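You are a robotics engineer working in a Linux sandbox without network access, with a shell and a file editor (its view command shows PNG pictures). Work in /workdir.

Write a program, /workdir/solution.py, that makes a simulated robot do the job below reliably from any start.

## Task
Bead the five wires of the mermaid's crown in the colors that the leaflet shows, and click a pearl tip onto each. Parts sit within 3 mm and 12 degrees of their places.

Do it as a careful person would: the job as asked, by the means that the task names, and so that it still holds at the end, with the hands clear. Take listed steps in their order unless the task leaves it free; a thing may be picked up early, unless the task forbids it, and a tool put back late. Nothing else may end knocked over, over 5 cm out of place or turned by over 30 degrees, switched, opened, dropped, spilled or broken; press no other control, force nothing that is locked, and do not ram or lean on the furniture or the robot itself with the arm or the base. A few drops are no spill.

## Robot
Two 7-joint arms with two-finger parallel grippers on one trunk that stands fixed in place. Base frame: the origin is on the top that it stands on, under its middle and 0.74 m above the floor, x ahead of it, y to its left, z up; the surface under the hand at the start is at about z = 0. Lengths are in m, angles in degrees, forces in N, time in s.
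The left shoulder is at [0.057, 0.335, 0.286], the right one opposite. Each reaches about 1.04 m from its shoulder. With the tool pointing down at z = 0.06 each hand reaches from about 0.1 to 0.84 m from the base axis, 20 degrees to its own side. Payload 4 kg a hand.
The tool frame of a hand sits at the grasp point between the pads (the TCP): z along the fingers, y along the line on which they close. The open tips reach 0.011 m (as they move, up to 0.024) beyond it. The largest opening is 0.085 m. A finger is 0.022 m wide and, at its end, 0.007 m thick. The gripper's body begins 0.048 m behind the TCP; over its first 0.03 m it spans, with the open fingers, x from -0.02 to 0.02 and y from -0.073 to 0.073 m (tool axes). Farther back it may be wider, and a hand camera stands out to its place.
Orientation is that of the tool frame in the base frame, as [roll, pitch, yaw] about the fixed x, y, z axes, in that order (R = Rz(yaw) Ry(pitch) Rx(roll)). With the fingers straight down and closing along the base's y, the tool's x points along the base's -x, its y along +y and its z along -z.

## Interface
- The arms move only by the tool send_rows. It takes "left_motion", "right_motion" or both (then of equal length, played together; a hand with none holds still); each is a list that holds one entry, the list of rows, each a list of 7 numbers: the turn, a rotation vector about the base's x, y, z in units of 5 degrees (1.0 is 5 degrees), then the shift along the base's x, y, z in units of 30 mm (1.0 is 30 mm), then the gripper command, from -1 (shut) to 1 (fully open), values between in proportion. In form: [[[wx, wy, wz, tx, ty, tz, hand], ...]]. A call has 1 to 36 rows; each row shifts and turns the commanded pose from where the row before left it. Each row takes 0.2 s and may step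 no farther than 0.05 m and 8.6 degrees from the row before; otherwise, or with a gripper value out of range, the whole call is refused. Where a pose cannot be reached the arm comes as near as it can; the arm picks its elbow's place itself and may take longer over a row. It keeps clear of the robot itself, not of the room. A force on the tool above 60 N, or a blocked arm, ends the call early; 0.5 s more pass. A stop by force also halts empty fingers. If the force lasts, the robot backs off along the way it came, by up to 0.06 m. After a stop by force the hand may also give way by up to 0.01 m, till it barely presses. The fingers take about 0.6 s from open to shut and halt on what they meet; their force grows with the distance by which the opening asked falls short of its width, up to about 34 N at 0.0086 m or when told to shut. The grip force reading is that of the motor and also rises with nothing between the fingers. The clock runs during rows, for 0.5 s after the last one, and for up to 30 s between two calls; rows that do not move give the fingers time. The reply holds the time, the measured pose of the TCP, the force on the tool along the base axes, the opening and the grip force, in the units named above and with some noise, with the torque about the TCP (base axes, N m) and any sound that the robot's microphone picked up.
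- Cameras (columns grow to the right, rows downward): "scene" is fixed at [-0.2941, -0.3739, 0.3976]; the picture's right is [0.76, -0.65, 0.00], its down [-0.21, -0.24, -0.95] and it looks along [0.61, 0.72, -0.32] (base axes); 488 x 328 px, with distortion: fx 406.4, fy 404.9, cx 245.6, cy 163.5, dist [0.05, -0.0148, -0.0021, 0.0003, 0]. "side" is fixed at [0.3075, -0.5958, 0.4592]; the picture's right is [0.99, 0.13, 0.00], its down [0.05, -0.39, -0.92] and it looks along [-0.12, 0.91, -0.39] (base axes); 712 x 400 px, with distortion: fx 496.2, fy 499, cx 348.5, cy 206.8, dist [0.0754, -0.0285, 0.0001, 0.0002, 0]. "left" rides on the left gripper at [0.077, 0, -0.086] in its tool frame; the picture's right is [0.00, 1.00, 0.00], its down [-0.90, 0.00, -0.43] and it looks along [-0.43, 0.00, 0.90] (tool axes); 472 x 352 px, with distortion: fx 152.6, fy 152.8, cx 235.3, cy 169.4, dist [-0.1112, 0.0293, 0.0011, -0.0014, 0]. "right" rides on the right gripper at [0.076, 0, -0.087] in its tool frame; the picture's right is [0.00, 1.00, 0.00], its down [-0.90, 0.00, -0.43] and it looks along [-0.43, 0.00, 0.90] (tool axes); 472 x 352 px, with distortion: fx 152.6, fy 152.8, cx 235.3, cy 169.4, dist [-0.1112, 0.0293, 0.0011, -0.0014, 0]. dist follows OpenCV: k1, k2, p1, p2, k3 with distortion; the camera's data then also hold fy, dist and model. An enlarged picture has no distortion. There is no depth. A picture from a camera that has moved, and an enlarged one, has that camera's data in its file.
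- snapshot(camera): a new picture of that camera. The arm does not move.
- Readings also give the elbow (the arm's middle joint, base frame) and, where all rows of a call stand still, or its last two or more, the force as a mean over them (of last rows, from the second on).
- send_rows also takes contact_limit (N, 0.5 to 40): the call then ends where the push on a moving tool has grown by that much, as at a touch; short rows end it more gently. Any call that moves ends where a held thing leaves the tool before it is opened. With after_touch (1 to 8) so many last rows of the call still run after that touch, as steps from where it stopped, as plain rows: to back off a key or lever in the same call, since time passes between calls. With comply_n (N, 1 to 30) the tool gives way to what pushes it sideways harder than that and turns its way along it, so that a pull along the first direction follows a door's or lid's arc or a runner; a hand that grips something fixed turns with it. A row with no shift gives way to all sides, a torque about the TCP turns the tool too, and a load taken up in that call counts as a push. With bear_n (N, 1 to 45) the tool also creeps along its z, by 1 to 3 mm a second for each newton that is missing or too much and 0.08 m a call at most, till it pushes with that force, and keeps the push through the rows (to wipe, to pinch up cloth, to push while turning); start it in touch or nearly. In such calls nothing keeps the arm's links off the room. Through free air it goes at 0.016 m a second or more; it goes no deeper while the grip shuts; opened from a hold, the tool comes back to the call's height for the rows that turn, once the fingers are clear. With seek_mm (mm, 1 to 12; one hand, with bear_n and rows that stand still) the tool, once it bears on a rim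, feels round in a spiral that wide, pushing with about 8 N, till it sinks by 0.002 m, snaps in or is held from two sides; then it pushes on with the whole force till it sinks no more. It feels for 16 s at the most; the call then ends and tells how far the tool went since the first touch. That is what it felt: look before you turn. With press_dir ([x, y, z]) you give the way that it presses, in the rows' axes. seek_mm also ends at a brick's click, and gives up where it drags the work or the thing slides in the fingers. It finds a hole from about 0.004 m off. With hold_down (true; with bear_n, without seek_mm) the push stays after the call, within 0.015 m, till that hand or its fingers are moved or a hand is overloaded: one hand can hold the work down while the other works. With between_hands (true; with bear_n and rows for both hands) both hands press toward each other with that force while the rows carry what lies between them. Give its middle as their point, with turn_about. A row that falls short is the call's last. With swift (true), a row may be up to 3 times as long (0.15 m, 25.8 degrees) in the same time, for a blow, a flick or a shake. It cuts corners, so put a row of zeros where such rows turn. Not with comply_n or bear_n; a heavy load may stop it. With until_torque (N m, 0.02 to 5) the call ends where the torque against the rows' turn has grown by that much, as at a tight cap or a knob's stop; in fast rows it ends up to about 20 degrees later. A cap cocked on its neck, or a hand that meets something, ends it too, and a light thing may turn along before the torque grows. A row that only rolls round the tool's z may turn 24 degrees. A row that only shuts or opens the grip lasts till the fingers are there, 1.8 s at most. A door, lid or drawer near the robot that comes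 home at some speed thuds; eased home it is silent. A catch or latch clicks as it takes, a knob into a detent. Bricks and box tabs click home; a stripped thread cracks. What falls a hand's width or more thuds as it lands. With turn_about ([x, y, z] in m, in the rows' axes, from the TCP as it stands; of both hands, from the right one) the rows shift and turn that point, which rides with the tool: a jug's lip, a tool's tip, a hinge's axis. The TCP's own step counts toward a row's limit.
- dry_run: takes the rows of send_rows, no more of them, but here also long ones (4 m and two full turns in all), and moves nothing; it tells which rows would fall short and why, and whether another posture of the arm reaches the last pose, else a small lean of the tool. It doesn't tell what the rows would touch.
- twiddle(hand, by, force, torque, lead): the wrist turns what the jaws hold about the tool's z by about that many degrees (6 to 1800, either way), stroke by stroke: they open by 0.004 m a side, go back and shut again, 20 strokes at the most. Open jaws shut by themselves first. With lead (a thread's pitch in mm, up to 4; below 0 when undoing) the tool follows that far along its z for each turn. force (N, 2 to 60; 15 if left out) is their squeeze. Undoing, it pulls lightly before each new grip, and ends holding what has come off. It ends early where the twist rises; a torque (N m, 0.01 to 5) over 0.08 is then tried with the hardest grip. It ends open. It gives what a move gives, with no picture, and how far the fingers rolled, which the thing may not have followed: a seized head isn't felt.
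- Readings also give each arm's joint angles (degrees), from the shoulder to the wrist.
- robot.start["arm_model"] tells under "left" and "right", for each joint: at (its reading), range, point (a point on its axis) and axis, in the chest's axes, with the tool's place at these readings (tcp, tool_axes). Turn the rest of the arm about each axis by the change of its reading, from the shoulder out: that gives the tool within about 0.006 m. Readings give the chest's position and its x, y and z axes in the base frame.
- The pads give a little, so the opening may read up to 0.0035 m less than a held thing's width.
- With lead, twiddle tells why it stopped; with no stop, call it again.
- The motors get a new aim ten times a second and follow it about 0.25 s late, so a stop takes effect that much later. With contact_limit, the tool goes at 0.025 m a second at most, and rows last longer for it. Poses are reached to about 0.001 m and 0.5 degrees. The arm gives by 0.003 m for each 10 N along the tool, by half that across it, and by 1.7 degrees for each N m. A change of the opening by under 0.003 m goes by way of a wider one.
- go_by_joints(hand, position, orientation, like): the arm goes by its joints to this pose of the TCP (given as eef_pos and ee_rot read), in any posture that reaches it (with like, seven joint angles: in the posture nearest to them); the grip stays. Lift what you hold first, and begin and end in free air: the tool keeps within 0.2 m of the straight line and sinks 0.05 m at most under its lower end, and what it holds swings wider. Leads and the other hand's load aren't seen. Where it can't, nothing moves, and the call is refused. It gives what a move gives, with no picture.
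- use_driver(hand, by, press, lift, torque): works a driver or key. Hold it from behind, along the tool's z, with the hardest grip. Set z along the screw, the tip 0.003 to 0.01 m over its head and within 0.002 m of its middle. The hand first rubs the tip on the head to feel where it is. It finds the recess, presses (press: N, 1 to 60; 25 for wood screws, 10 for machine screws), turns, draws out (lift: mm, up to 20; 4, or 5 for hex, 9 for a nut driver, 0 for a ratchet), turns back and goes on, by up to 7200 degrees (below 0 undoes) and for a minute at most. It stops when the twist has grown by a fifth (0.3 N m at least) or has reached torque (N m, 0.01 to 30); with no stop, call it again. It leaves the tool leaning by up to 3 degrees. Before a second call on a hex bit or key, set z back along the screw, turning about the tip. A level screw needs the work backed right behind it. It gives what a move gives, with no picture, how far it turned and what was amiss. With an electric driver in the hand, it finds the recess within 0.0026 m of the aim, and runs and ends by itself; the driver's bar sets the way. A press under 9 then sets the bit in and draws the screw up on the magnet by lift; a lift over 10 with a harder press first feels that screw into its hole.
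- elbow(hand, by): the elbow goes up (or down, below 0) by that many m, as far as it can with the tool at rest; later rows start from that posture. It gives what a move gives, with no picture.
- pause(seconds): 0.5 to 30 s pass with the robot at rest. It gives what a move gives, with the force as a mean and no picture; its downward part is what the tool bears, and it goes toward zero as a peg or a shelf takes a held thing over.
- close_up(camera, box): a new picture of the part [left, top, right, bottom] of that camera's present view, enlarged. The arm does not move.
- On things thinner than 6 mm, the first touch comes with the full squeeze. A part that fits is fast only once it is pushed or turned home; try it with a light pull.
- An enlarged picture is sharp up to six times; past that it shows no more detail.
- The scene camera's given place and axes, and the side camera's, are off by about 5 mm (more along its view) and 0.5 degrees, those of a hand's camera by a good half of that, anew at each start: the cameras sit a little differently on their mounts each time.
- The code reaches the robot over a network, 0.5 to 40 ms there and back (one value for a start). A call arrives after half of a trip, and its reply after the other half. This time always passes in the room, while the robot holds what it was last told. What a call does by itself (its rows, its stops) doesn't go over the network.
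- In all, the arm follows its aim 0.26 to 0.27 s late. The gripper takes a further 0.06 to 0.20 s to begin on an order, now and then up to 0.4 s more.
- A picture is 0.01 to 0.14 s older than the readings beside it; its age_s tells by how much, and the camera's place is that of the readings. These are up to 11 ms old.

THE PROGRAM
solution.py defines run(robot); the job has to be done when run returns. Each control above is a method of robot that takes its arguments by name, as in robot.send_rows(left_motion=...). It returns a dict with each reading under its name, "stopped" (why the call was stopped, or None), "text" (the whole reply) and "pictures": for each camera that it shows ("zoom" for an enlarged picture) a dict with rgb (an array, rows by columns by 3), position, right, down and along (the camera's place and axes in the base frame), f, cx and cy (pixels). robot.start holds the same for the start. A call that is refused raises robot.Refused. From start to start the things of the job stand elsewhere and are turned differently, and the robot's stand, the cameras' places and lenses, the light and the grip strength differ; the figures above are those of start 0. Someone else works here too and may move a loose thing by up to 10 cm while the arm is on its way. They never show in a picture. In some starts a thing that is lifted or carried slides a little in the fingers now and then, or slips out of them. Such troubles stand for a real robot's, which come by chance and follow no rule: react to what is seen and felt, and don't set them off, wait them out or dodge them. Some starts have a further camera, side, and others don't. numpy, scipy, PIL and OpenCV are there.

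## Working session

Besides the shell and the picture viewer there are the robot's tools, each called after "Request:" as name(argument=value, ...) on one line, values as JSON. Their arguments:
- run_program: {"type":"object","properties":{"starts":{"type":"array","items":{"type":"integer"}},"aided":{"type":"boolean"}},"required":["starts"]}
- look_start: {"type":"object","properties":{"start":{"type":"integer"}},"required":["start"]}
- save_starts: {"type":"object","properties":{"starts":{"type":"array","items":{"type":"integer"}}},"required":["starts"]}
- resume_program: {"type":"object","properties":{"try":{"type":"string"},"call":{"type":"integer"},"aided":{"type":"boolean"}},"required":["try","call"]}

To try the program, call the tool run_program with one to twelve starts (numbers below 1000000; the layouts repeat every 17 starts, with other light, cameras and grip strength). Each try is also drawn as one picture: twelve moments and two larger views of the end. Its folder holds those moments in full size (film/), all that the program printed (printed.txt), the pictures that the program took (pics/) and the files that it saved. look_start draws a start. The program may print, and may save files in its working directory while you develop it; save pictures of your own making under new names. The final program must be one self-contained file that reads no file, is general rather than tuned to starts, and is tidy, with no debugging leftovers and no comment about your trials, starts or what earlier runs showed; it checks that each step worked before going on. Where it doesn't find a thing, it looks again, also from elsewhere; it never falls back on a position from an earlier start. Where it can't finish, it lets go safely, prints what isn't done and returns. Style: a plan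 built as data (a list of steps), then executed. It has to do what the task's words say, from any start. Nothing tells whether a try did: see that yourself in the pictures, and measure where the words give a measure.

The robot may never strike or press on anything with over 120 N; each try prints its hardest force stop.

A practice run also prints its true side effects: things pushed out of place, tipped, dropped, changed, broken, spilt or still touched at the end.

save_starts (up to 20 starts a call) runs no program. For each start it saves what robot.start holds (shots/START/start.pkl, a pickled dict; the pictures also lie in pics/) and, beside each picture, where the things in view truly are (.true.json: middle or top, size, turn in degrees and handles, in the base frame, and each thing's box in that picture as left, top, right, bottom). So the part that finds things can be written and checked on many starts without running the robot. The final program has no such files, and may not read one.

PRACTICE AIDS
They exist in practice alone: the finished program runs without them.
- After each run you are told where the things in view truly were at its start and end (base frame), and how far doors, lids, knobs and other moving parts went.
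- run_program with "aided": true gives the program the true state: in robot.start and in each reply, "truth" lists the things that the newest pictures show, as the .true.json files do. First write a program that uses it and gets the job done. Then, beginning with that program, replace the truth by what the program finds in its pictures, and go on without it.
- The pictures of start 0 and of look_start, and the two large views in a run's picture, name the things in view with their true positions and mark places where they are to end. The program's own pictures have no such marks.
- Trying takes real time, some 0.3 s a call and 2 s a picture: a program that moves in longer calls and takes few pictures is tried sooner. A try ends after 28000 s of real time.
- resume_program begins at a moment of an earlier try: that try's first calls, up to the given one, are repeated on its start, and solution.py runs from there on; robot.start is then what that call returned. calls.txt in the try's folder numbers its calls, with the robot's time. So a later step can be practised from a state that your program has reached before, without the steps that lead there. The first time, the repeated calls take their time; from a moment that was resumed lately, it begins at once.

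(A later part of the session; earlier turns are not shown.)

View /workdir/v/side0.png

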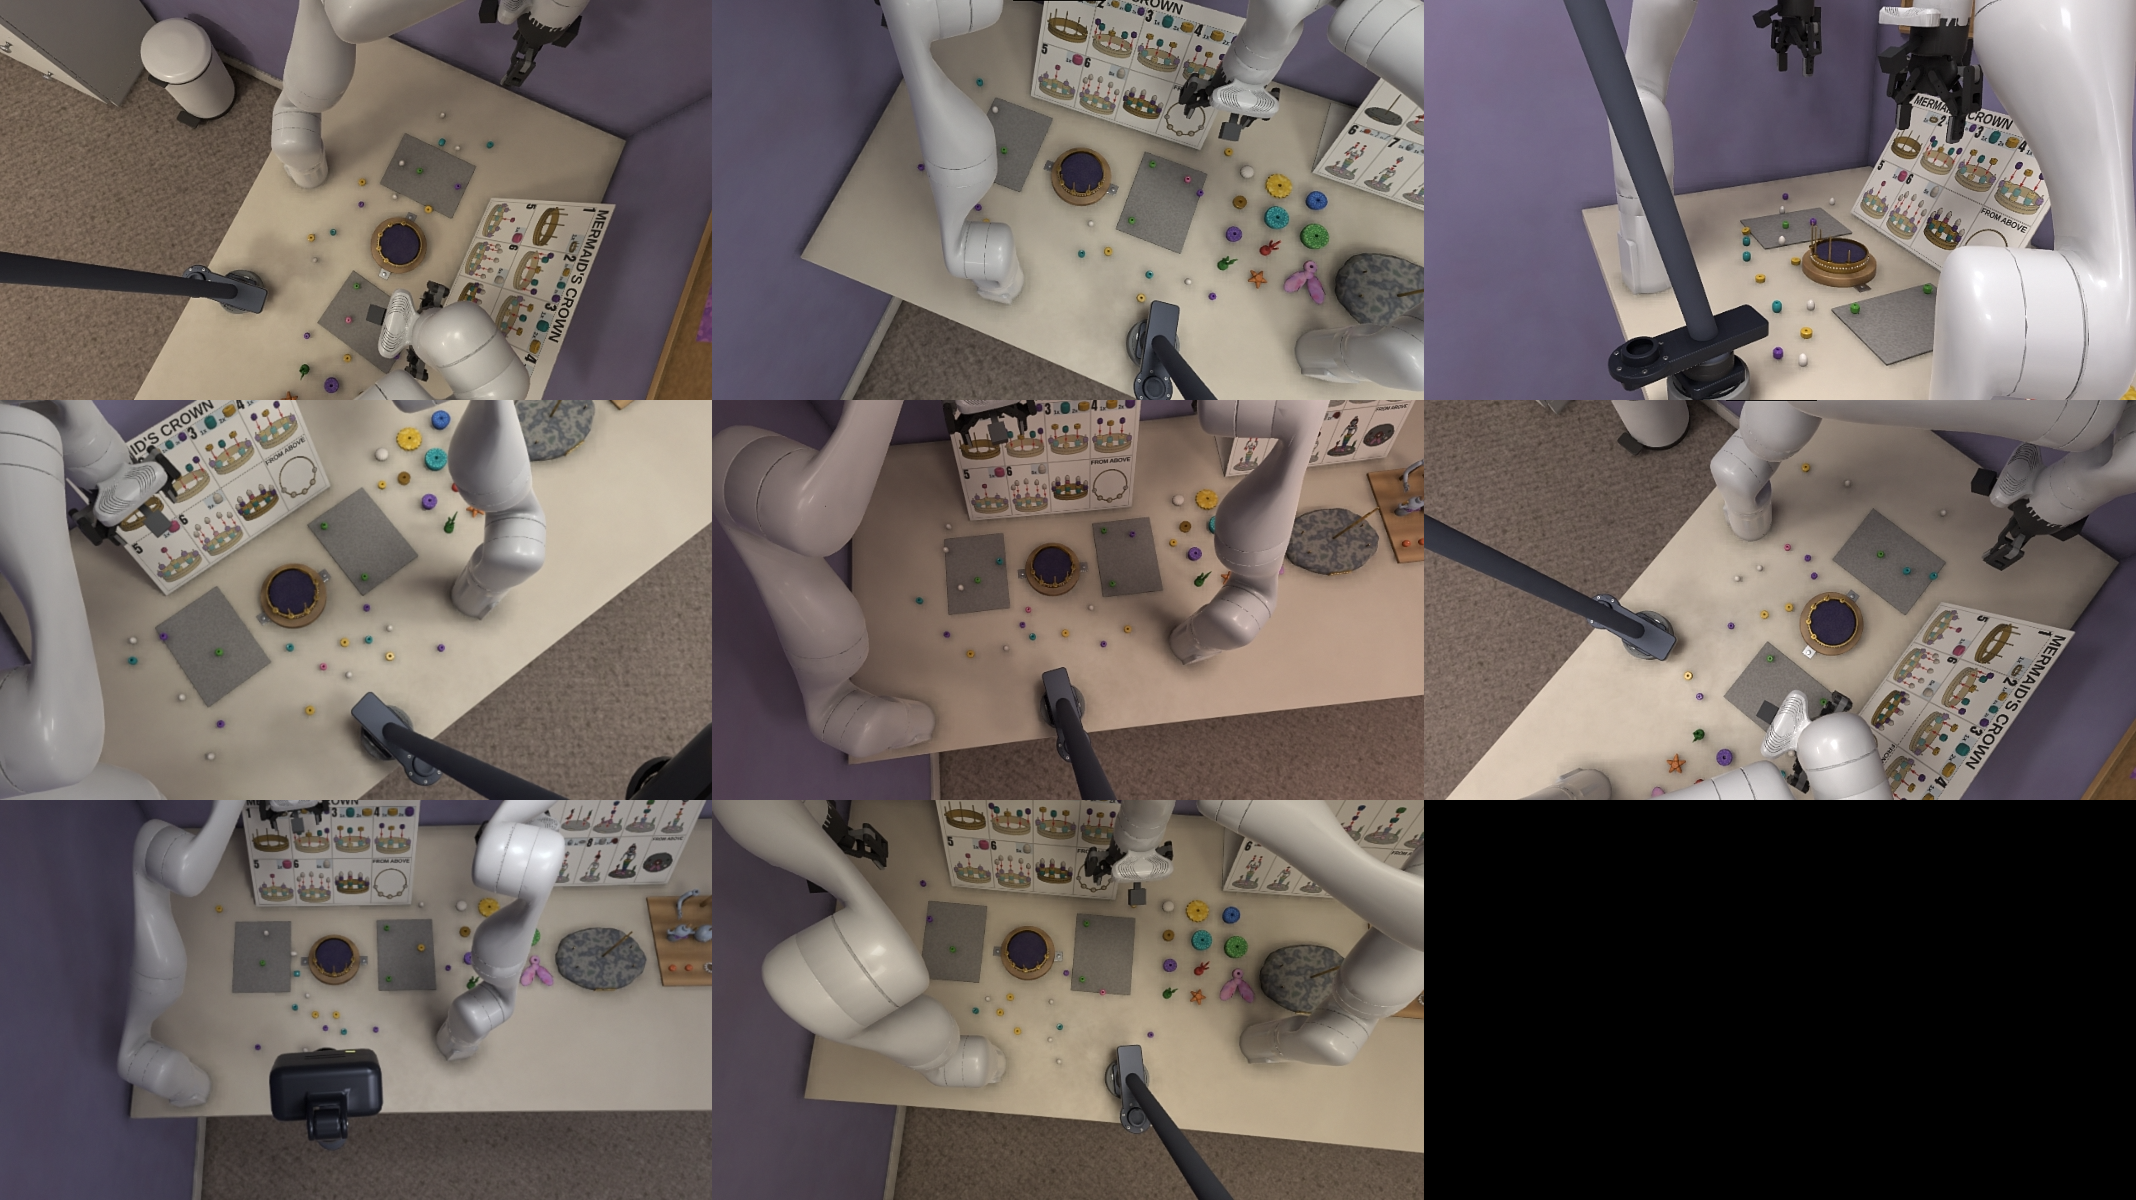

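View /workdir/v/scene0.png

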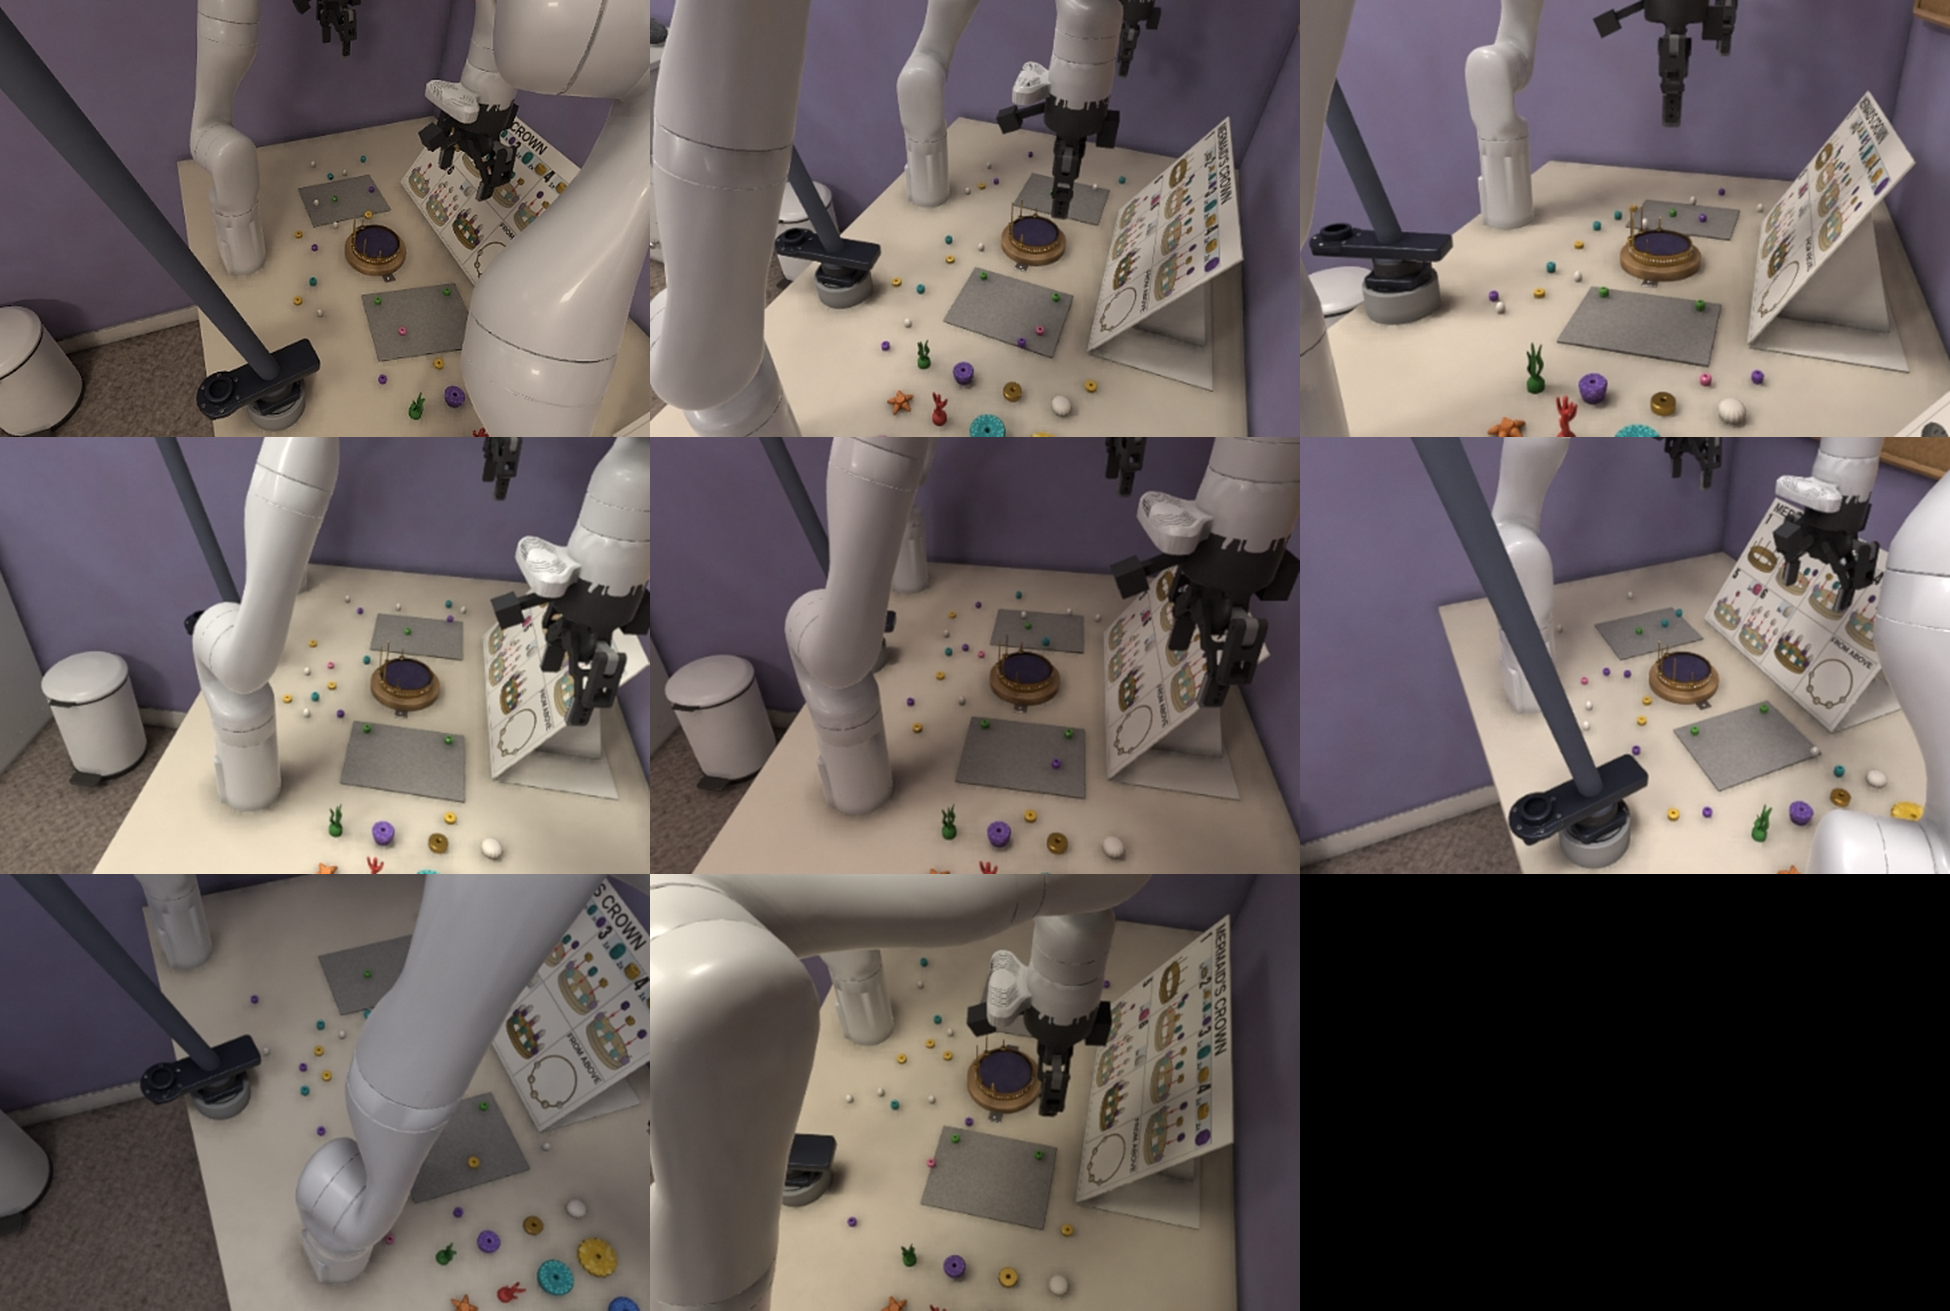

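```bash
cd /workdir; cat > solution.py <<'E'
import numpy as np, pickle
from PIL import Image
from scipy.spatial.transform import Rotation as Rot
def run(robot):
    print([k for k in dir(robot) if not k.startswith('_')])
    print(robot.start.get('truth'))
    r=robot.close_up(camera='scene',box=[285,70,480,225])
    print(r['text']); print({k:(v if k!='rgb' else v.shape) for k,v in r['pictures']['zoom'].items()})
    r=robot.close_up(camera='scene',box=[250,160,320,225])
    print({k:(v if k!='rgb' else v.shape) for k,v in r['pictures']['zoom'].items()})
    r=robot.send_rows(left_motion=[[[0,0,0,-0.3,-1.0,0.0,1]]*14],right_motion=[[[0,0,0,0,-0.7,0.0,1]]*14])
    print(r['text'], r.keys(), r['pictures'].keys())
    r=robot.close_up(camera='left',box=[150,140,320,270])
    print({k:(v if k!='rgb' else v.shape) for k,v in r['pictures']['zoom'].items()})
    r=robot.close_up(camera='left',box=[200,80,280,160])
    print({k:(v if k!='rgb' else v.shape) for k,v in r['pictures']['zoom'].items()})
    r=robot.snapshot(camera='left')
    print(r['text'])
E
```

```text
(no output)
```

Request:
run_program(starts=[0], aided=true)

```text
start 0: the program ran to its end; ended at 6 s after 6 calls; force stops 0; side effects: none; picture: runs/002_start0/film.png
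truly, at the start (base frame, m): purple bead middle [0.123, 0.171, 0.007], turned -155.0 degrees; teal bead middle [0.179, 0.345, 0.008], turned -61.0 degrees; yellow bead middle [0.385, 0.347, 0.01], turned -146.0 degrees; purple bead middle [0.223, -0.004, 0.012], turned -174.0 degrees; yellow bead middle [0.234, 0.24, 0.005], turned -87.0 degrees; teal bead middle [0.515, 0.497, 0.008], turned 123.0 degrees; yellow bead middle [0.3, 0.31, 0.005], turned 43.0 degrees; pink bead middle [0.192, -0.071, 0.006], turned 51.0 degrees; teal bead middle [0.398, -0.053, 0.013], turned 89.0 degrees; yellow bead middle [0.185, 0.129, 0.005], turned -8.0 degrees; purple bead middle [0.476, 0.448, 0.012], turned 124.0 degrees; purple bead middle [0.448, 0.43, 0.012], turned 74.0 degrees; pearl tip middle [0.482, 0.403, 0.009], turned -170.0 degrees; pearl tip middle [0.21, 0.173, 0.009], turned -125.0 degrees; pearl tip middle [0.355, 0.011, 0.014], turned 128.0 degrees; pearl tip middle [0.203, 0.071, 0.007], turned -74.0 degrees
truly, at the end (base frame, m): purple bead middle [0.123, 0.171, 0.007], turned -155.0 degrees; teal bead middle [0.179, 0.345, 0.008], turned -61.0 degrees; yellow bead middle [0.385, 0.347, 0.01], turned -146.0 degrees; purple bead middle [0.223, -0.004, 0.012], turned -174.0 degrees; yellow bead middle [0.234, 0.24, 0.005], turned -87.0 degrees; teal bead middle [0.515, 0.497, 0.008], turned 123.0 degrees; yellow bead middle [0.3, 0.31, 0.005], turned 43.0 degrees; pink bead middle [0.192, -0.071, 0.006], turned 51.0 degrees; teal bead middle [0.398, -0.053, 0.013], turned 89.0 degrees; yellow bead middle [0.185, 0.129, 0.005], turned -8.0 degrees; purple bead middle [0.476, 0.448, 0.012], turned 124.0 degrees; purple bead middle [0.448, 0.43,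 0.012], turned 74.0 degrees; pearl tip middle [0.482, 0.403, 0.009], turned -170.0 degrees; pearl tip middle [0.21, 0.173, 0.009], turned -125.0 degrees; pearl tip middle [0.355, 0.011, 0.014], turned 128.0 degrees; pearl tip middle [0.203, 0.071, 0.007], turned -74.0 degrees
071, 0.007], 'size': [0.014, 0.014, 0.018], 'yaw': -74.0, 'tilt': 88, 'foot_top_z': [-0.002, 0.015]}]
2.11 times; it has an f, cx and cy of its own
{'position': array([-0.2941, -0.3739,  0.3976]), 'right': array([ 0.7627, -0.6468,  0.    ]), 'down': array([-0.2063, -0.2433, -0.9477]), 'along': array([ 0.613 ,  0.7228, -0.319 ]), 'f': 857.8, 'cx': -33.0, 'cy': 197.1, 'age_s': 0.031, 'rgb': (327, 488, 3)}
{'position': array([-0.2941, -0.3739,  0.3976]), 'right': array([ 0.7627, -0.6468,  0.    ]), 'down': array([-0.2063, -0.2433, -0.9477]), 'along': array([ 0.613 ,  0.7228, -0.319 ]), 'f': 2041.4, 'cx': 46.3, 'cy': 17.4, 'age_s': 0.047, 'rgb': (327, 488, 3)}
time_s: 5.8
left_eef_pos: [0.3005, 0.1981, 0.2605]
left_ee_rot: [179.9, 0.0, 180.0]
left_wrist_force: [0.5, 0.9, -0.4]
left_ft_torque: [0.02, 0.01, -0.02]
left_opening: 0.0852
left_grasp_force: 0.0
left_joint angles: [98.8, 43.4, 120.0, 118.4, -36.5, 87.4, -148.4]
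left_elbow: [0.0295, 0.0389, 0.5884]
right_eef_pos: [0.3763, -0.2901, 0.3207]
right_ee_rot: [179.9, 0.0, 179.9]
right_wrist_force: [-0.3, -0.3, -0.4]
right_ft_torque: [0.0, 0.01, 0.0]
right_opening: 0.085
right_grasp_force: 0.1
right_joint angles: [19.5, 1.5, 13.1, 102.5, -0.5, 76.0, 173.7]
right_elbow: [0.0732, -0.3288, 0.7052]
left joints allow a turn about the tool's z of: [360.0, -50.0]
right joints allow a turn about the tool's z of: [350.0, 0.0]
chest position: [0.0, 0.0, 0.2859]
chest axes: [[1.0, -0.0001, 0.0], [0.0001, 1.0, 0.0], [0.0, 0.0, 1.0]] dict_keys(['stopped', 'text', 'time_s', 'left_eef_pos', 'left_ee_rot', 'left_wrist_force', 'left_ft_torque', 'left_opening', 'left_grasp_force', 'left_joint angles', 'left_elbow', 'right_eef_pos', 'right_ee_rot', 'right_wrist_force', 'right_ft_torque', 'right_opening', 'right_grasp_force', 'right_joint angles', 'right_elbow', "left joints allow a turn about the tool's z of", "right joints allow a turn about the tool's z of", 'chest position', 'chest axes', 'truth', 'pictures']) dict_keys([])
{'position': array([0.2236, 0.1983, 0.3466]), 'right': array([9.e-04, 1.e+00, 2.e-03]), 'down': array([ 0.9017, -0.0018,  0.4325]), 'along': array([ 0.4325,  0.0015, -0.9017]), 'f': 385.3, 'cx': 235.7, 'cy': 77.2, 'age_s': 0.028, 'rgb': (351, 472, 3)}
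{'position': array([0.2237, 0.1985, 0.3466]), 'right': array([0.001 , 1.    , 0.0016]), 'down': array([ 0.9017, -0.0016,  0.4324]), 'along': array([ 0.4324,  0.001 , -0.9017]), 'f': 634.3, 'cx': 214.5, 'cy': 389.9, 'age_s': 0.045, 'rgb': (351, 472, 3)}
taken
```

```bash
cd /workdir; ls -R runs/002_start0; cat runs/002_start0/calls.txt; head -c 400 runs/002_start0/printed.txt; cat > mont.py <<'E'
import sys,glob
from PIL import Image,ImageDraw
def mont(files,out,cols=3,k=1.0):
    ims=[Image.open(f).convert('RGB') for f in files]
    w=int(max(i.width for i in ims)*k);h=int(max(i.height for i in ims)*k)
    W=Image.new('RGB',(w*cols,h*((len(ims)+cols-1)//cols)))
    for n,(i,f) in enumerate(zip(ims,files)):
        i=i.resize((int(i.width*k),int(i.height*k)),Image.LANCZOS)
        ImageDraw.Draw(i).text((2,2),f.split('/')[-1],fill=(255,0,0))
        W.paste(i,((n%cols)*w,(n//cols)*h))
    W.save(out)
if __name__=='__main__':
    mont(sys.argv[4:],sys.argv[1],int(sys.argv[2]),float(sys.argv[3]))
E
python3 mont.py v/a.png 3 1.4 $(ls runs/002_start0/pics/*.png | grep -v 000_)
```

```text
runs/002_start0:
calls.txt
film
film.png
pics
printed.txt
solution.py

runs/002_start0/film:
00_0s.png
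01_0s.png
02_0s.png
03_6s.png
04_6s.png
05_6s.png
06_6s.png
07_6s.png
08_6s.png
09_6s.png
10_6s.png
11_6s.png

runs/002_start0/pics:
000_left.json
000_left.png
000_right.json
000_right.png
000_scene.json
000_scene.png
000_side.json
000_side.png
001_zoom.json
001_zoom.png
002_zoom.json
002_zoom.png
005_zoom.json
005_zoom.png
006_zoom.json
006_zoom.png
007_left.json
007_left.png
1 0.1 s close_up
2 0.1 s close_up
3 5.8 s send_rows
4 5.8 s close_up
5 5.9 s close_up
6 6.0 s snapshot
['Refused', 'start']
[{'name': 'purple bead', 'centre': [0.123, 0.171, 0.007], 'size': [0.015, 0.015, 0.014], 'yaw': -155.0, 'tilt': 0, 'foot_top_z': [0.0, 0.014]}, {'name': 'teal bead', 'centre': [0.179, 0.345, 0.008], 'size': [0.016, 0.016, 0.016], 'yaw': -61.0, 'tilt': 0, 'foot_top_z': [0.0, 0.016]}, {'name': 'yellow bead', 'centre': [0.385, 0.347, 0.01], 'size': [0.018, 0.018, 0.01], 'yaw': -1
```

View /workdir/v/a.png

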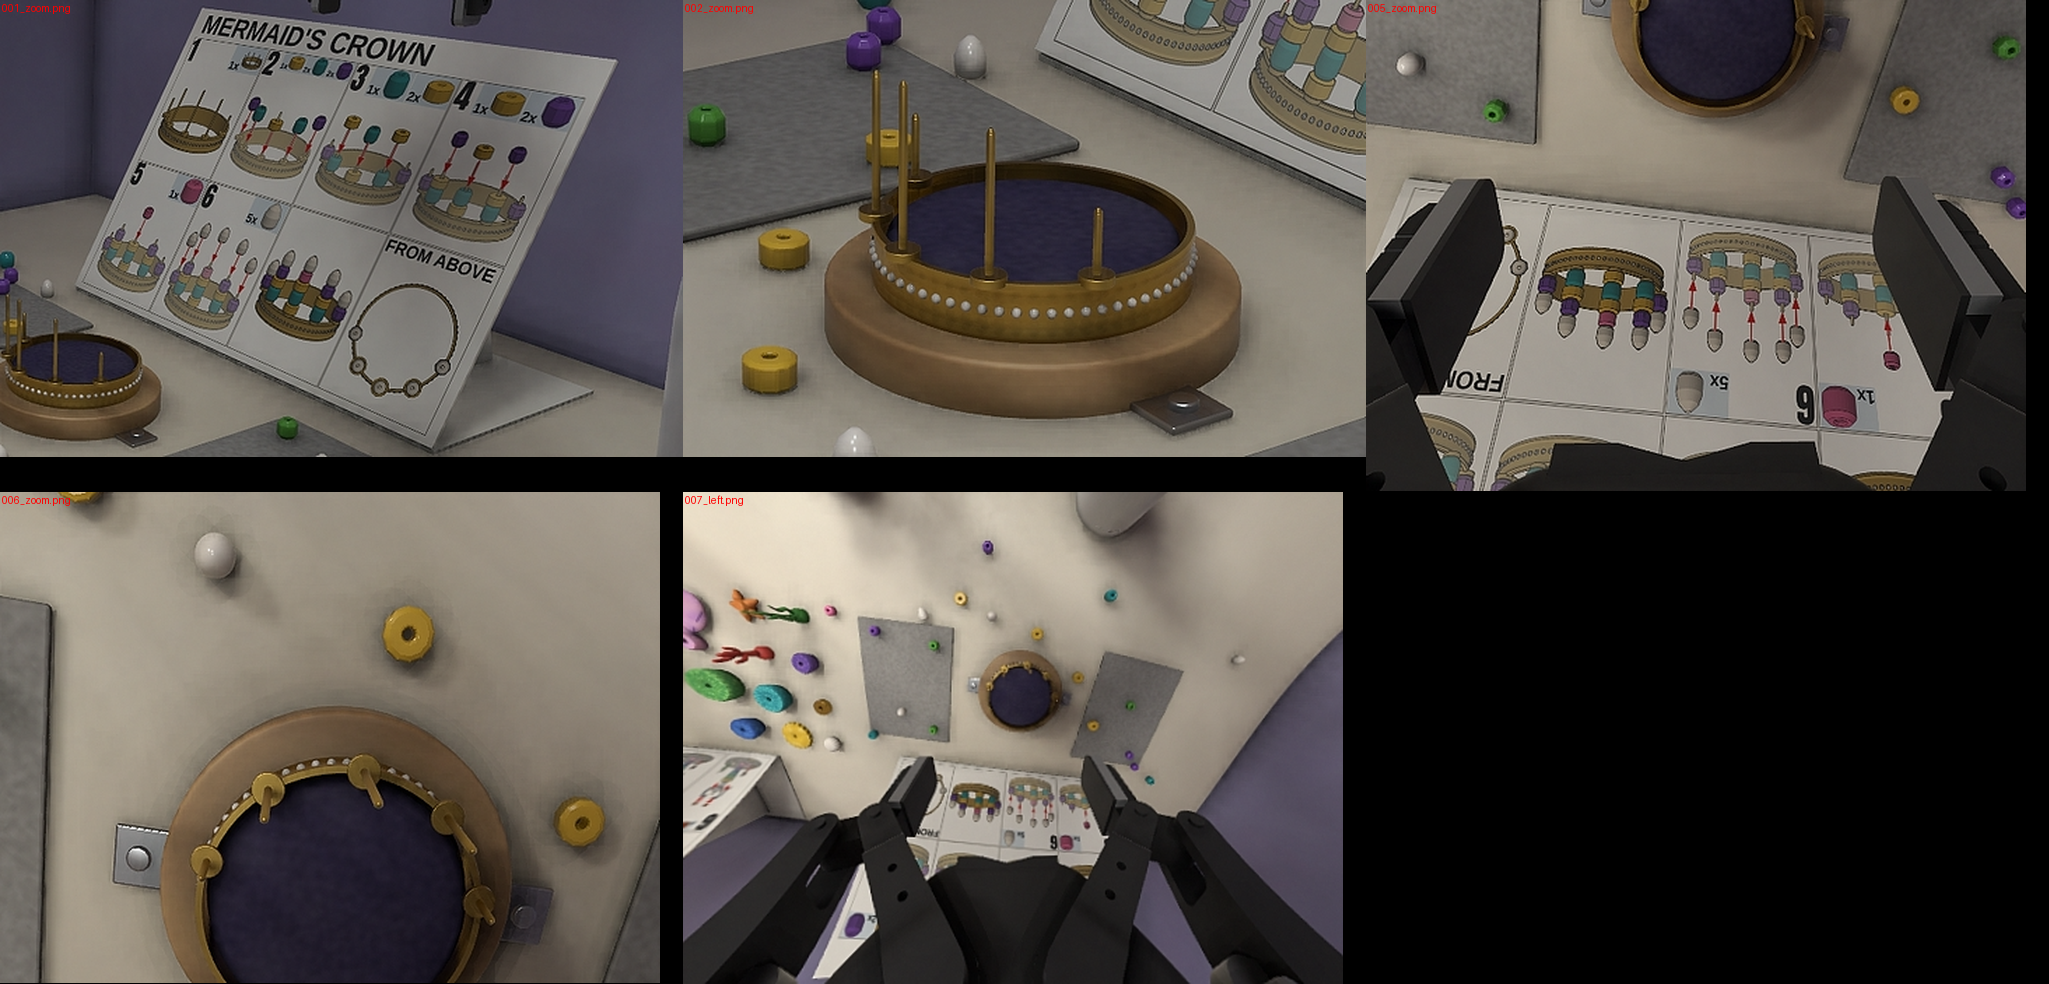

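```bash
cd /workdir
cat > lib0.py <<'E'
import numpy as np, pickle, time
from PIL import Image
from scipy.spatial.transform import Rotation as Rot
np.set_printoptions(precision=4,suppress=True,linewidth=160)
def tool_rot(yaw,pitch=0):
    # yaw: heading (deg) of tool x (where the camera stands) in the base frame
    return Rot.from_euler('z',yaw,degrees=True)*Rot.from_euler('x',180,degrees=True)*Rot.from_euler('y',pitch,degrees=True)
class Arm:
    def __init__(s,robot,side):
        s.robot=robot; s.side=side; s.grip=1.0; s.read(robot.start); s.log=[]
    def read(s,r):
        s.r=r
        s.p=np.array(r[s.side+'_eef_pos']); s.R=Rot.from_euler('xyz',r[s.side+'_ee_rot'],degrees=True); s.q=r[s.side+'_joint angles']
        return r
    def rows(s,p,R=None,step=0.04,turn=8.0,settle=2,via=None):
        d=np.array(p)-s.p
        w=np.zeros(3) if R is None else (R*s.R.inv()).as_rotvec(degrees=True)
        n=max(1,int(np.ceil(max(np.linalg.norm(d)/step,np.linalg.norm(w)/turn))))
        return [[*(w/n/5),*(d/n/0.03),s.grip]]*n+[[0]*6+[s.grip]]*settle
    def send(s,rows,**k):
        for i in range(0,len(rows),36):
            r=s.read(s.robot.send_rows(**{s.side+'_motion':[[[float(x) for x in q] for q in rows[i:i+36]]]},**k))
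        return r
    def move(s,p,R=None,step=0.04,settle=2,quiet=False,**k):
        r=s.send(s.rows(p,R,step,settle=settle),**k)
        if not quiet: print('move',s.side,'err mm',(s.p-p)*1e3,'rot',None if R is None else (s.R*R.inv()).as_rotvec(degrees=True),'q',s.q,'elb',r[s.side+'_elbow'],r['stopped'],r['time_s'])
        return r
    def campose(s):
        M=s.R.as_matrix()
        return s.p+M@[0.0765,0,-0.086], M@np.array([[0,1,0],[-0.9017,0,-0.4323],[-0.4323,0,0.9017]]).T
    def look(s,P,half=0.03,tag=None):
        c,M=s.campose(); v=M.T@(np.array(P)-c); x=v[:2]/v[2]; r2=x@x; k=1-0.1112*r2+0.0293*r2*r2
        u=x*k*152.6+[235.3,169.4]; h=max(half/v[2]*152.6,20)
        r=s.robot.close_up(camera=s.side,box=[int(u[0]-h),int(u[1]-h),int(u[0]+h),int(u[1]+h)])
        z=r['pictures']['zoom']; s.log.append(dict(z,tag=tag,p=s.p.copy(),R=s.R.as_matrix(),P=np.array(P),side=s.side,opening=s.r[s.side+'_opening']))
        return r
E
cat lib0.py > solution.py; cat >> solution.py <<'E'
def run(robot):
    L=Arm(robot,'left'); Rr=Arm(robot,'right')
    Rr.move([0.3,-0.4,0.32])
    r=robot.dry_run(left_motion=[L.rows([0.3,0.2,0.26],tool_rot(90),step=1,turn=90,settle=0)]); print({k:v for k,v in r.items()})
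    r=robot.dry_run(left_motion=[L.rows([0.12,0.33,0.03],tool_rot(90),step=0.1,turn=90,settle=0)]); print({k:v for k,v in r.items()})
    C=np.array([0.315,0.215,0.06])
    L.move([0.33,0.3,0.26],tool_rot(90))
    for yaw in (90,135,180,135,90,45,0,-45,-90):
        L.move(C+[0,0,0.09],tool_rot(yaw))
        L.move(C+[0,0,0.09],tool_rot(yaw))
        r=L.look(C,0.07,tag=yaw)
    print(r.keys(), r['text'])
    for i in range(3):
        r=L.read(robot.pause(seconds=0.5)); print(L.p,r['left_ee_rot'],r['left_wrist_force'])
    for d in (0.0002,0.0002,0.0005,0.0005,0.001,0.001,0,0):
        p=L.p.copy(); L.send([[0,0,0,d/0.03,0,0,1]]+[[0]*6+[1]]*1); print(d,L.p,L.p-p)
    pickle.dump(L.log,open('log.pkl','wb'))
E
```

```text
(no output)
```

Request:
run_program(starts=[0])

```text
start 0: the program ran to its end; ended at 48 s after 42 calls; force stops 0; side effects: none; picture: runs/003_start0/film.png
truly, at the start (base frame, m): purple bead middle [0.123, 0.171, 0.007], turned -155.0 degrees; teal bead middle [0.179, 0.345, 0.008], turned -61.0 degrees; yellow bead middle [0.385, 0.347, 0.01], turned -146.0 degrees; purple bead middle [0.223, -0.004, 0.012], turned -174.0 degrees; yellow bead middle [0.234, 0.24, 0.005], turned -87.0 degrees; teal bead middle [0.515, 0.497, 0.008], turned 123.0 degrees; yellow bead middle [0.3, 0.31, 0.005], turned 43.0 degrees; pink bead middle [0.192, -0.071, 0.006], turned 51.0 degrees; teal bead middle [0.398, -0.053, 0.013], turned 89.0 degrees; yellow bead middle [0.185, 0.129, 0.005], turned -8.0 degrees; purple bead middle [0.476, 0.448, 0.012], turned 124.0 degrees; purple bead middle [0.448, 0.43, 0.012], turned 74.0 degrees; pearl tip middle [0.482, 0.403, 0.009], turned -170.0 degrees; pearl tip middle [0.21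, 0.173, 0.009], turned -125.0 degrees; pearl tip middle [0.355, 0.011, 0.014], turned 128.0 degrees; pearl tip middle [0.203, 0.071, 0.007], turned -74.0 degrees
truly, at the end (base frame, m): purple bead middle [0.123, 0.171, 0.007], turned -155.0 degrees; teal bead middle [0.179, 0.345, 0.008], turned -61.0 degrees; yellow bead middle [0.385, 0.347, 0.01], turned -146.0 degrees; purple bead middle [0.223, -0.004, 0.012], turned -174.0 degrees; yellow bead middle [0.234, 0.24, 0.005], turned -87.0 degrees; teal bead middle [0.515, 0.497, 0.008], turned 123.0 degrees; yellow bead middle [0.3, 0.31, 0.005], turned 43.0 degrees; pink bead middle [0.192, -0.071, 0.006], turned 51.0 degrees; teal bead middle [0.398, -0.053, 0.013], turned 89.0 degrees; yellow bead middle [0.185, 0.129, 0.005], turned -8.0 degrees; purple bead middle [0.476, 0.448, 0.012], turned 124.0 degrees; purple bead middle [0.448, 0.43, 0.012], turned 74.0 degrees; pearl tip middle [0.482, 0.403, 0.009], turned -170.0 degrees; pearl tip middle [0.21, 0.173, 0.009], turned -125.0 degrees; pearl tip middle [0.355, 0.011, 0.014], turned 128.0 degrees; pearl tip middle [0.203, 0.071, 0.007], turned -74.0 degrees
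 0.1977, 0.6854] None 17.0
move left err mm [0.5 0.4 0. ] rot [ 0.1411 -0.1418 -0.3   ] q [74.7, 15.8, 61.7, 130.8, -20.3, 43.3, -133.5] elb [0.1001, 0.2139, 0.6911] None 19.2
move left err mm [-0.1 -0.3 -0.4] rot [ 0.1417 -0.1412  0.2   ] q [75.0, 15.8, 61.9, 130.8, -20.3, 43.3, -134.2] elb [0.1001, 0.2139, 0.6911] None 20.3
move left err mm [-0.8 -0.3  0.8] rot [ 0.0002  0.2    -0.1   ] q [65.4, 12.8, 49.1, 130.4, -14.6, 42.3, -96.0] elb [0.1089, 0.2418, 0.6959] None 22.5
move left err mm [-0.3  0.8 -0.2] rot [ 0.   0.2 -0. ] q [65.0, 13.1, 49.0, 130.4, -14.9, 42.1, -95.6] elb [0.1088, 0.2458, 0.6959] None 23.7
move left err mm [0.9 0.3 0.3] rot [-0.1411 -0.1418  0.3   ] q [56.3, 11.5, 37.9, 130.3, -10.8, 41.0, -56.0] elb [0.1167, 0.2605, 0.696] None 25.9
move left err mm [ 0.1 -0.4  0.2] rot [-0.1417 -0.1412 -0.2   ] q [56.4, 11.4, 37.8, 130.3, -10.7, 40.9, -55.8] elb [0.1167, 0.2605, 0.696] None 27.0
move left err mm [ 0.6  0.3 -0.4] rot [0.1    0.0003 0.3   ] q [48.1, 10.9, 27.9, 130.0, -7.7, 40.6, -15.0] elb [0.1218, 0.2721, 0.6985] None 29.3
move left err mm [ 0.6  0.3 -0.4] rot [ 0.1    -0.0002 -0.2   ] q [48.0, 10.9, 27.8, 130.0, -7.7, 40.6, -14.6] elb [0.1218, 0.2721, 0.6985] None 30.4
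move left err mm [-0.6 -0.1  0.5] rot [ 0.1417 -0.1412  0.2   ] q [43.5, 10.4, 22.2, 130.0, -5.7, 40.4, 27.4] elb [0.1205, 0.2786, 0.6995] None 32.6
move left err mm [-0.5  0.   0.4] rot [-0.2119  0.0713 -0.3002] q [42.8, 10.5, 22.0, 129.9, -6.4, 40.6, 29.0] elb [0.1218, 0.2801, 0.6995] None 33.8
move left err mm [ 0.   0.3 -0.4] rot [-0.0001  0.1     0.1   ] q [35.2, 10.5, 13.0, 129.6, -3.7, 40.3, 70.3] elb [0.127, 0.2911, 0.6993] None 36.0
move left err mm [ 0.9 -0.7 -0.6] rot [-0.0001  0.1     0.1   ] q [35.3, 10.6, 13.0, 129.4, -3.7, 40.4, 70.2] elb [0.1281, 0.2893, 0.7017] None 37.1
dict_keys(['stopped', 'text', '3.04 times; it has an f, cx and cy of its own', 'pictures']) 3.04 times; it has an f, cx and cy of its own
[0.3159 0.2143 0.1495] [179.9, 0.0, -89.9] [0.5, 0.0, 0.3]
[0.3159 0.2143 0.1495] [179.9, 0.0, -89.9] [0.0, -0.4, -1.1]
[0.3159 0.2143 0.1495] [179.9, 0.0, -89.9] [0.4, 0.1, 0.2]
0.0002 [0.3159 0.2143 0.1495] [0. 0. 0.]
0.0002 [0.3159 0.2143 0.1495] [0. 0. 0.]
0.0005 [0.3165 0.215  0.1497] [0.0006 0.0007 0.0002]
0.0005 [0.3165 0.215  0.1497] [0. 0. 0.]
0.001 [0.318  0.2152 0.1495] [ 0.0015  0.0002 -0.0002]
0.001 [0.3193 0.2153 0.1494] [ 0.0013  0.0001 -0.0001]
0 [0.3192 0.2153 0.1495] [-0.0001  0.      0.0001]
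0 [0.3192 0.2153 0.1495] [0. 0. 0.]
```

```bash
cd /workdir; head -c 3500 runs/003_start0/printed.txt; ls runs/003_start0; python3 mont.py v/a.png 3 1.2 $(ls runs/003_start0/pics/*.png | grep -v 000_ | tail -6)
```

```text
move right err mm [-0.6 -0.4  0.5] rot None q [53.1, -17.8, 52.4, 112.3, 14.2, 79.0, 175.2] elb [-0.0061, -0.4357, 0.688] None 3.5
{'stopped': None, 'text': 'every row is in reach', 'every row is in reach': '', 'pictures': {}}
{'stopped': None, 'text': 'left hand would fall short: row 4, 5 (row 4: joint 4 at its end (1 is at the shoulder); short by 0.074 m and 14.0 degrees; no clear posture reaches the last pose from here)', 'left hand would fall short': 'row 4, 5 (row 4: joint 4 at its end (1 is at the shoulder); short by 0.074 m and 14.0 degrees; no clear posture reaches the last pose from here)', 'pictures': {}}
move left err mm [ 0.6 -0.4 -1.2] rot [0.1    0.2    0.0002] q [-8.2, -0.8, -14.0, 116.9, -0.2, 64.2, -95.8] elb [0.0525, 0.3319, 0.7062] None 6.9
move left err mm [-1.   0.6  1.3] rot [ 0.1002 -0.1999  0.0998] q [5.6, 11.4, -21.4, 128.9, 6.7, 40.5, -121.7] elb [0.142, 0.3281, 0.698] None 8.7
move left err mm [ 0.7  0.6 -0.9] rot [-0.3001  0.0997  0.0997] q [5.1, 11.9, -21.3, 128.8, 6.2, 40.2, -120.8] elb [0.1438, 0.3277, 0.6988] None 9.8
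move left err mm [-0.2 -0.6 -0.2] rot [ 0.1414 -0.0004 -0.3001] q [13.9, 11.1, -11.9, 128.9, 3.7, 40.3, -163.1] elb [0.1396, 0.3152, 0.6989] None 12.0
move left err mm [-0.2 -0.6 -0.2] rot [0.1414 0.0002 0.1999] q [14.0, 11.1, -11.9, 128.9, 3.7, 40.3, -163.6] elb [0.1396, 0.3152, 0.6989] None 13.2
move left err mm [-0.7  0.4  0.4] rot [-0.2     0.0003 -0.2   ] q [77.9, 17.2, 66.7, 130.9, -23.0, 44.5, -175.1] elb [0.0973, 0.2029, 0.6845] None 15.8
move left err mm [ 0.7 -0.6  0.1] rot [ 0.0002 -0.2     0.1   ] q [79.5, 18.3, 69.1, 130.9, -24.5, 44.9, -173.7] elb [0.0941, 0.1977, 0.6854] None 17.0
move left err mm [0.5 0.4 0. ] rot [ 0.1411 -0.1418 -0.3   ] q [74.7, 15.8, 61.7, 130.8, -20.3, 43.3, -133.5] elb [0.1001, 0.2139, 0.6911] None 19.2
move left err mm [-0.1 -0.3 -0.4] rot [ 0.1417 -0.1412  0.2   ] q [75.0, 15.8, 61.9, 130.8, -20.3, 43.3, -134.2] elb [0.1001, 0.2139, 0.6911] None 20.3
move left err mm [-0.8 -0.3  0.8] rot [ 0.0002  0.2    -0.1   ] q [65.4, 12.8, 49.1, 130.4, -14.6, 42.3, -96.0] elb [0.1089, 0.2418, 0.6959] None 22.5
move left err mm [-0.3  0.8 -0.2] rot [ 0.   0.2 -0. ] q [65.0, 13.1, 49.0, 130.4, -14.9, 42.1, -95.6] elb [0.1088, 0.2458, 0.6959] None 23.7
move left err mm [0.9 0.3 0.3] rot [-0.1411 -0.1418  0.3   ] q [56.3, 11.5, 37.9, 130.3, -10.8, 41.0, -56.0] elb [0.1167, 0.2605, 0.696] None 25.9
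move left err mm [ 0.1 -0.4  0.2] rot [-0.1417 -0.1412 -0.2   ] q [56.4, 11.4, 37.8, 130.3, -10.7, 40.9, -55.8] elb [0.1167, 0.2605, 0.696] None 27.0
move left err mm [ 0.6  0.3 -0.4] rot [0.1    0.0003 0.3   ] q [48.1, 10.9, 27.9, 130.0, -7.7, 40.6, -15.0] elb [0.1218, 0.2721, 0.6985] None 29.3
move left err mm [ 0.6  0.3 -0.4] rot [ 0.1    -0.0002 -0.2   ] q [48.0, 10.9, 27.8, 130.0, -7.7, 40.6, -14.6] elb [0.1218, 0.2721, 0.6985] None 30.4
move left err mm [-0.6 -0.1  0.5] rot [ 0.1417 -0.1412  0.2   ] q [43.5, 10.4, 22.2, 130.0, -5.7, 40.4, 27.4] elb [0.1205, 0.2786, 0.6995] None 32.6
move left err mm [-0.5  0.   0.4] rot [-0.2119  0.0713 -0.3002] q [42.8, 10.5, 22.0, 129.9, -6.4, 40.6, 29.0] elb [0.1218, 0.2801, 0.6995] None 33.8
move left err mm [ 0.   0.3 -0.4] rot [-0.0001  0.1     0.1   ] q [35.2, 10.5, 13.0, 129.6, -3.7, 40.3, 70.3] elb [0.127, 0.2911, 0.6993] None 36.0
move left err mm [ 0.9 -0.7 -0.6] rot [-0.0001  0.1     0.1   ] q [35.3, 10.6, 13.0, 129.4, -3.7, 40.4, 70.2] elb [0.1281, 0.2893, 0.7017] None 37.1
dict_keys(['stopped', 'text', '3.04 times; it hacalls.txt
film
film.png
log.pkl
pics
printed.txt
solution.py
```

View /workdir/v/a.png

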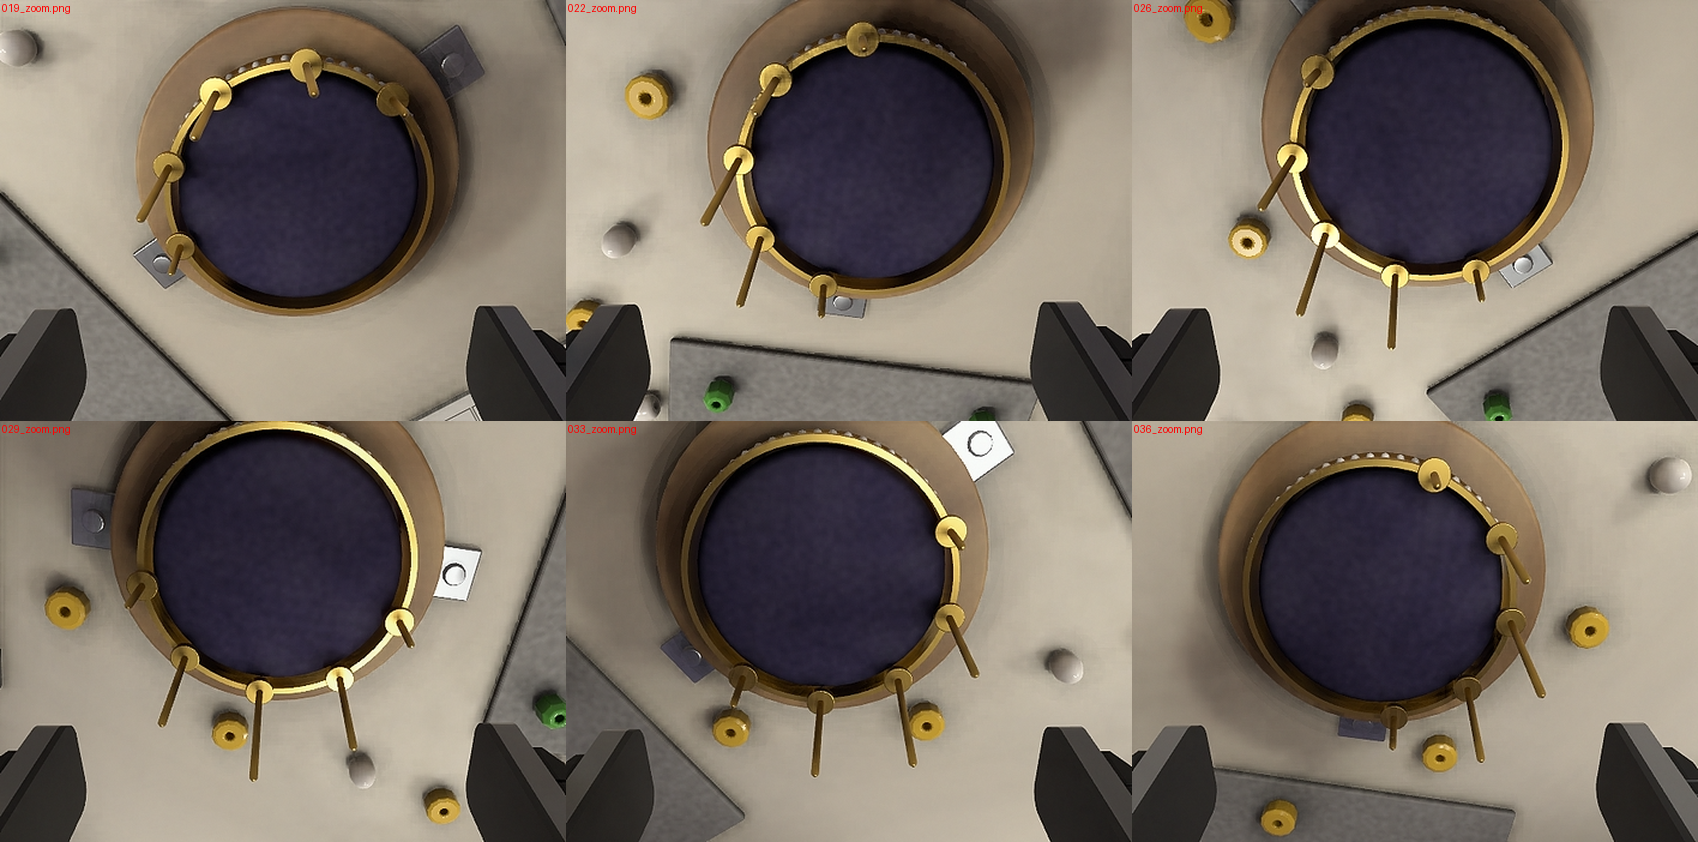

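```bash
cd /workdir; cat lib0.py > solution.py; cat >> solution.py <<'E'
def run(robot):
    L=Arm(robot,'left'); Rr=Arm(robot,'right')
    Rr.move([0.3,-0.4,0.32],quiet=True)
    cmd=L.p.copy(); R0=L.R; R1=tool_rot(0)
    n=24
    T=np.array([0.28,0.2,0.15])
    L.send([[0,0,-180/n/5,*((T-cmd)/n/0.03),1]]*n); cmd=T.copy()
    def show(tag):
        print(tag,'cmd',(cmd-T)*1e3,'err',np.round((L.p-cmd)*1e3,1),np.round((L.R*R1.inv()).as_rotvec(degrees=True),1),L.q,L.r['time_s'])
    show('arr')
    for i in range(3):
        L.send([[0]*6+[1]]*2); show('wait')
    def step(d,n=1,settle=2):
        nonlocal cmd
        d=np.array(d)*1e-3
        L.send([[0,0,0,*(d/n/0.03),1]]*n+[[0]*6+[1]]*settle); cmd=cmd+d; show('step')
    for i in range(10): step([0.3,0,0])
    for i in range(10): step([-0.3,0,0])
    for i in range(8): step([0,0.3,0])
    for i in range(8): step([0,-0.3,0])
    for k in range(3):
        step([0,0,12],2)
        step([0,0,-8],2)
        for i in range(4): step([0,0,-1])
        step([0.3,0.3,0])
    for i in range(8): step([0,0,-5],2,0)
E
```

```text
(no output)
```

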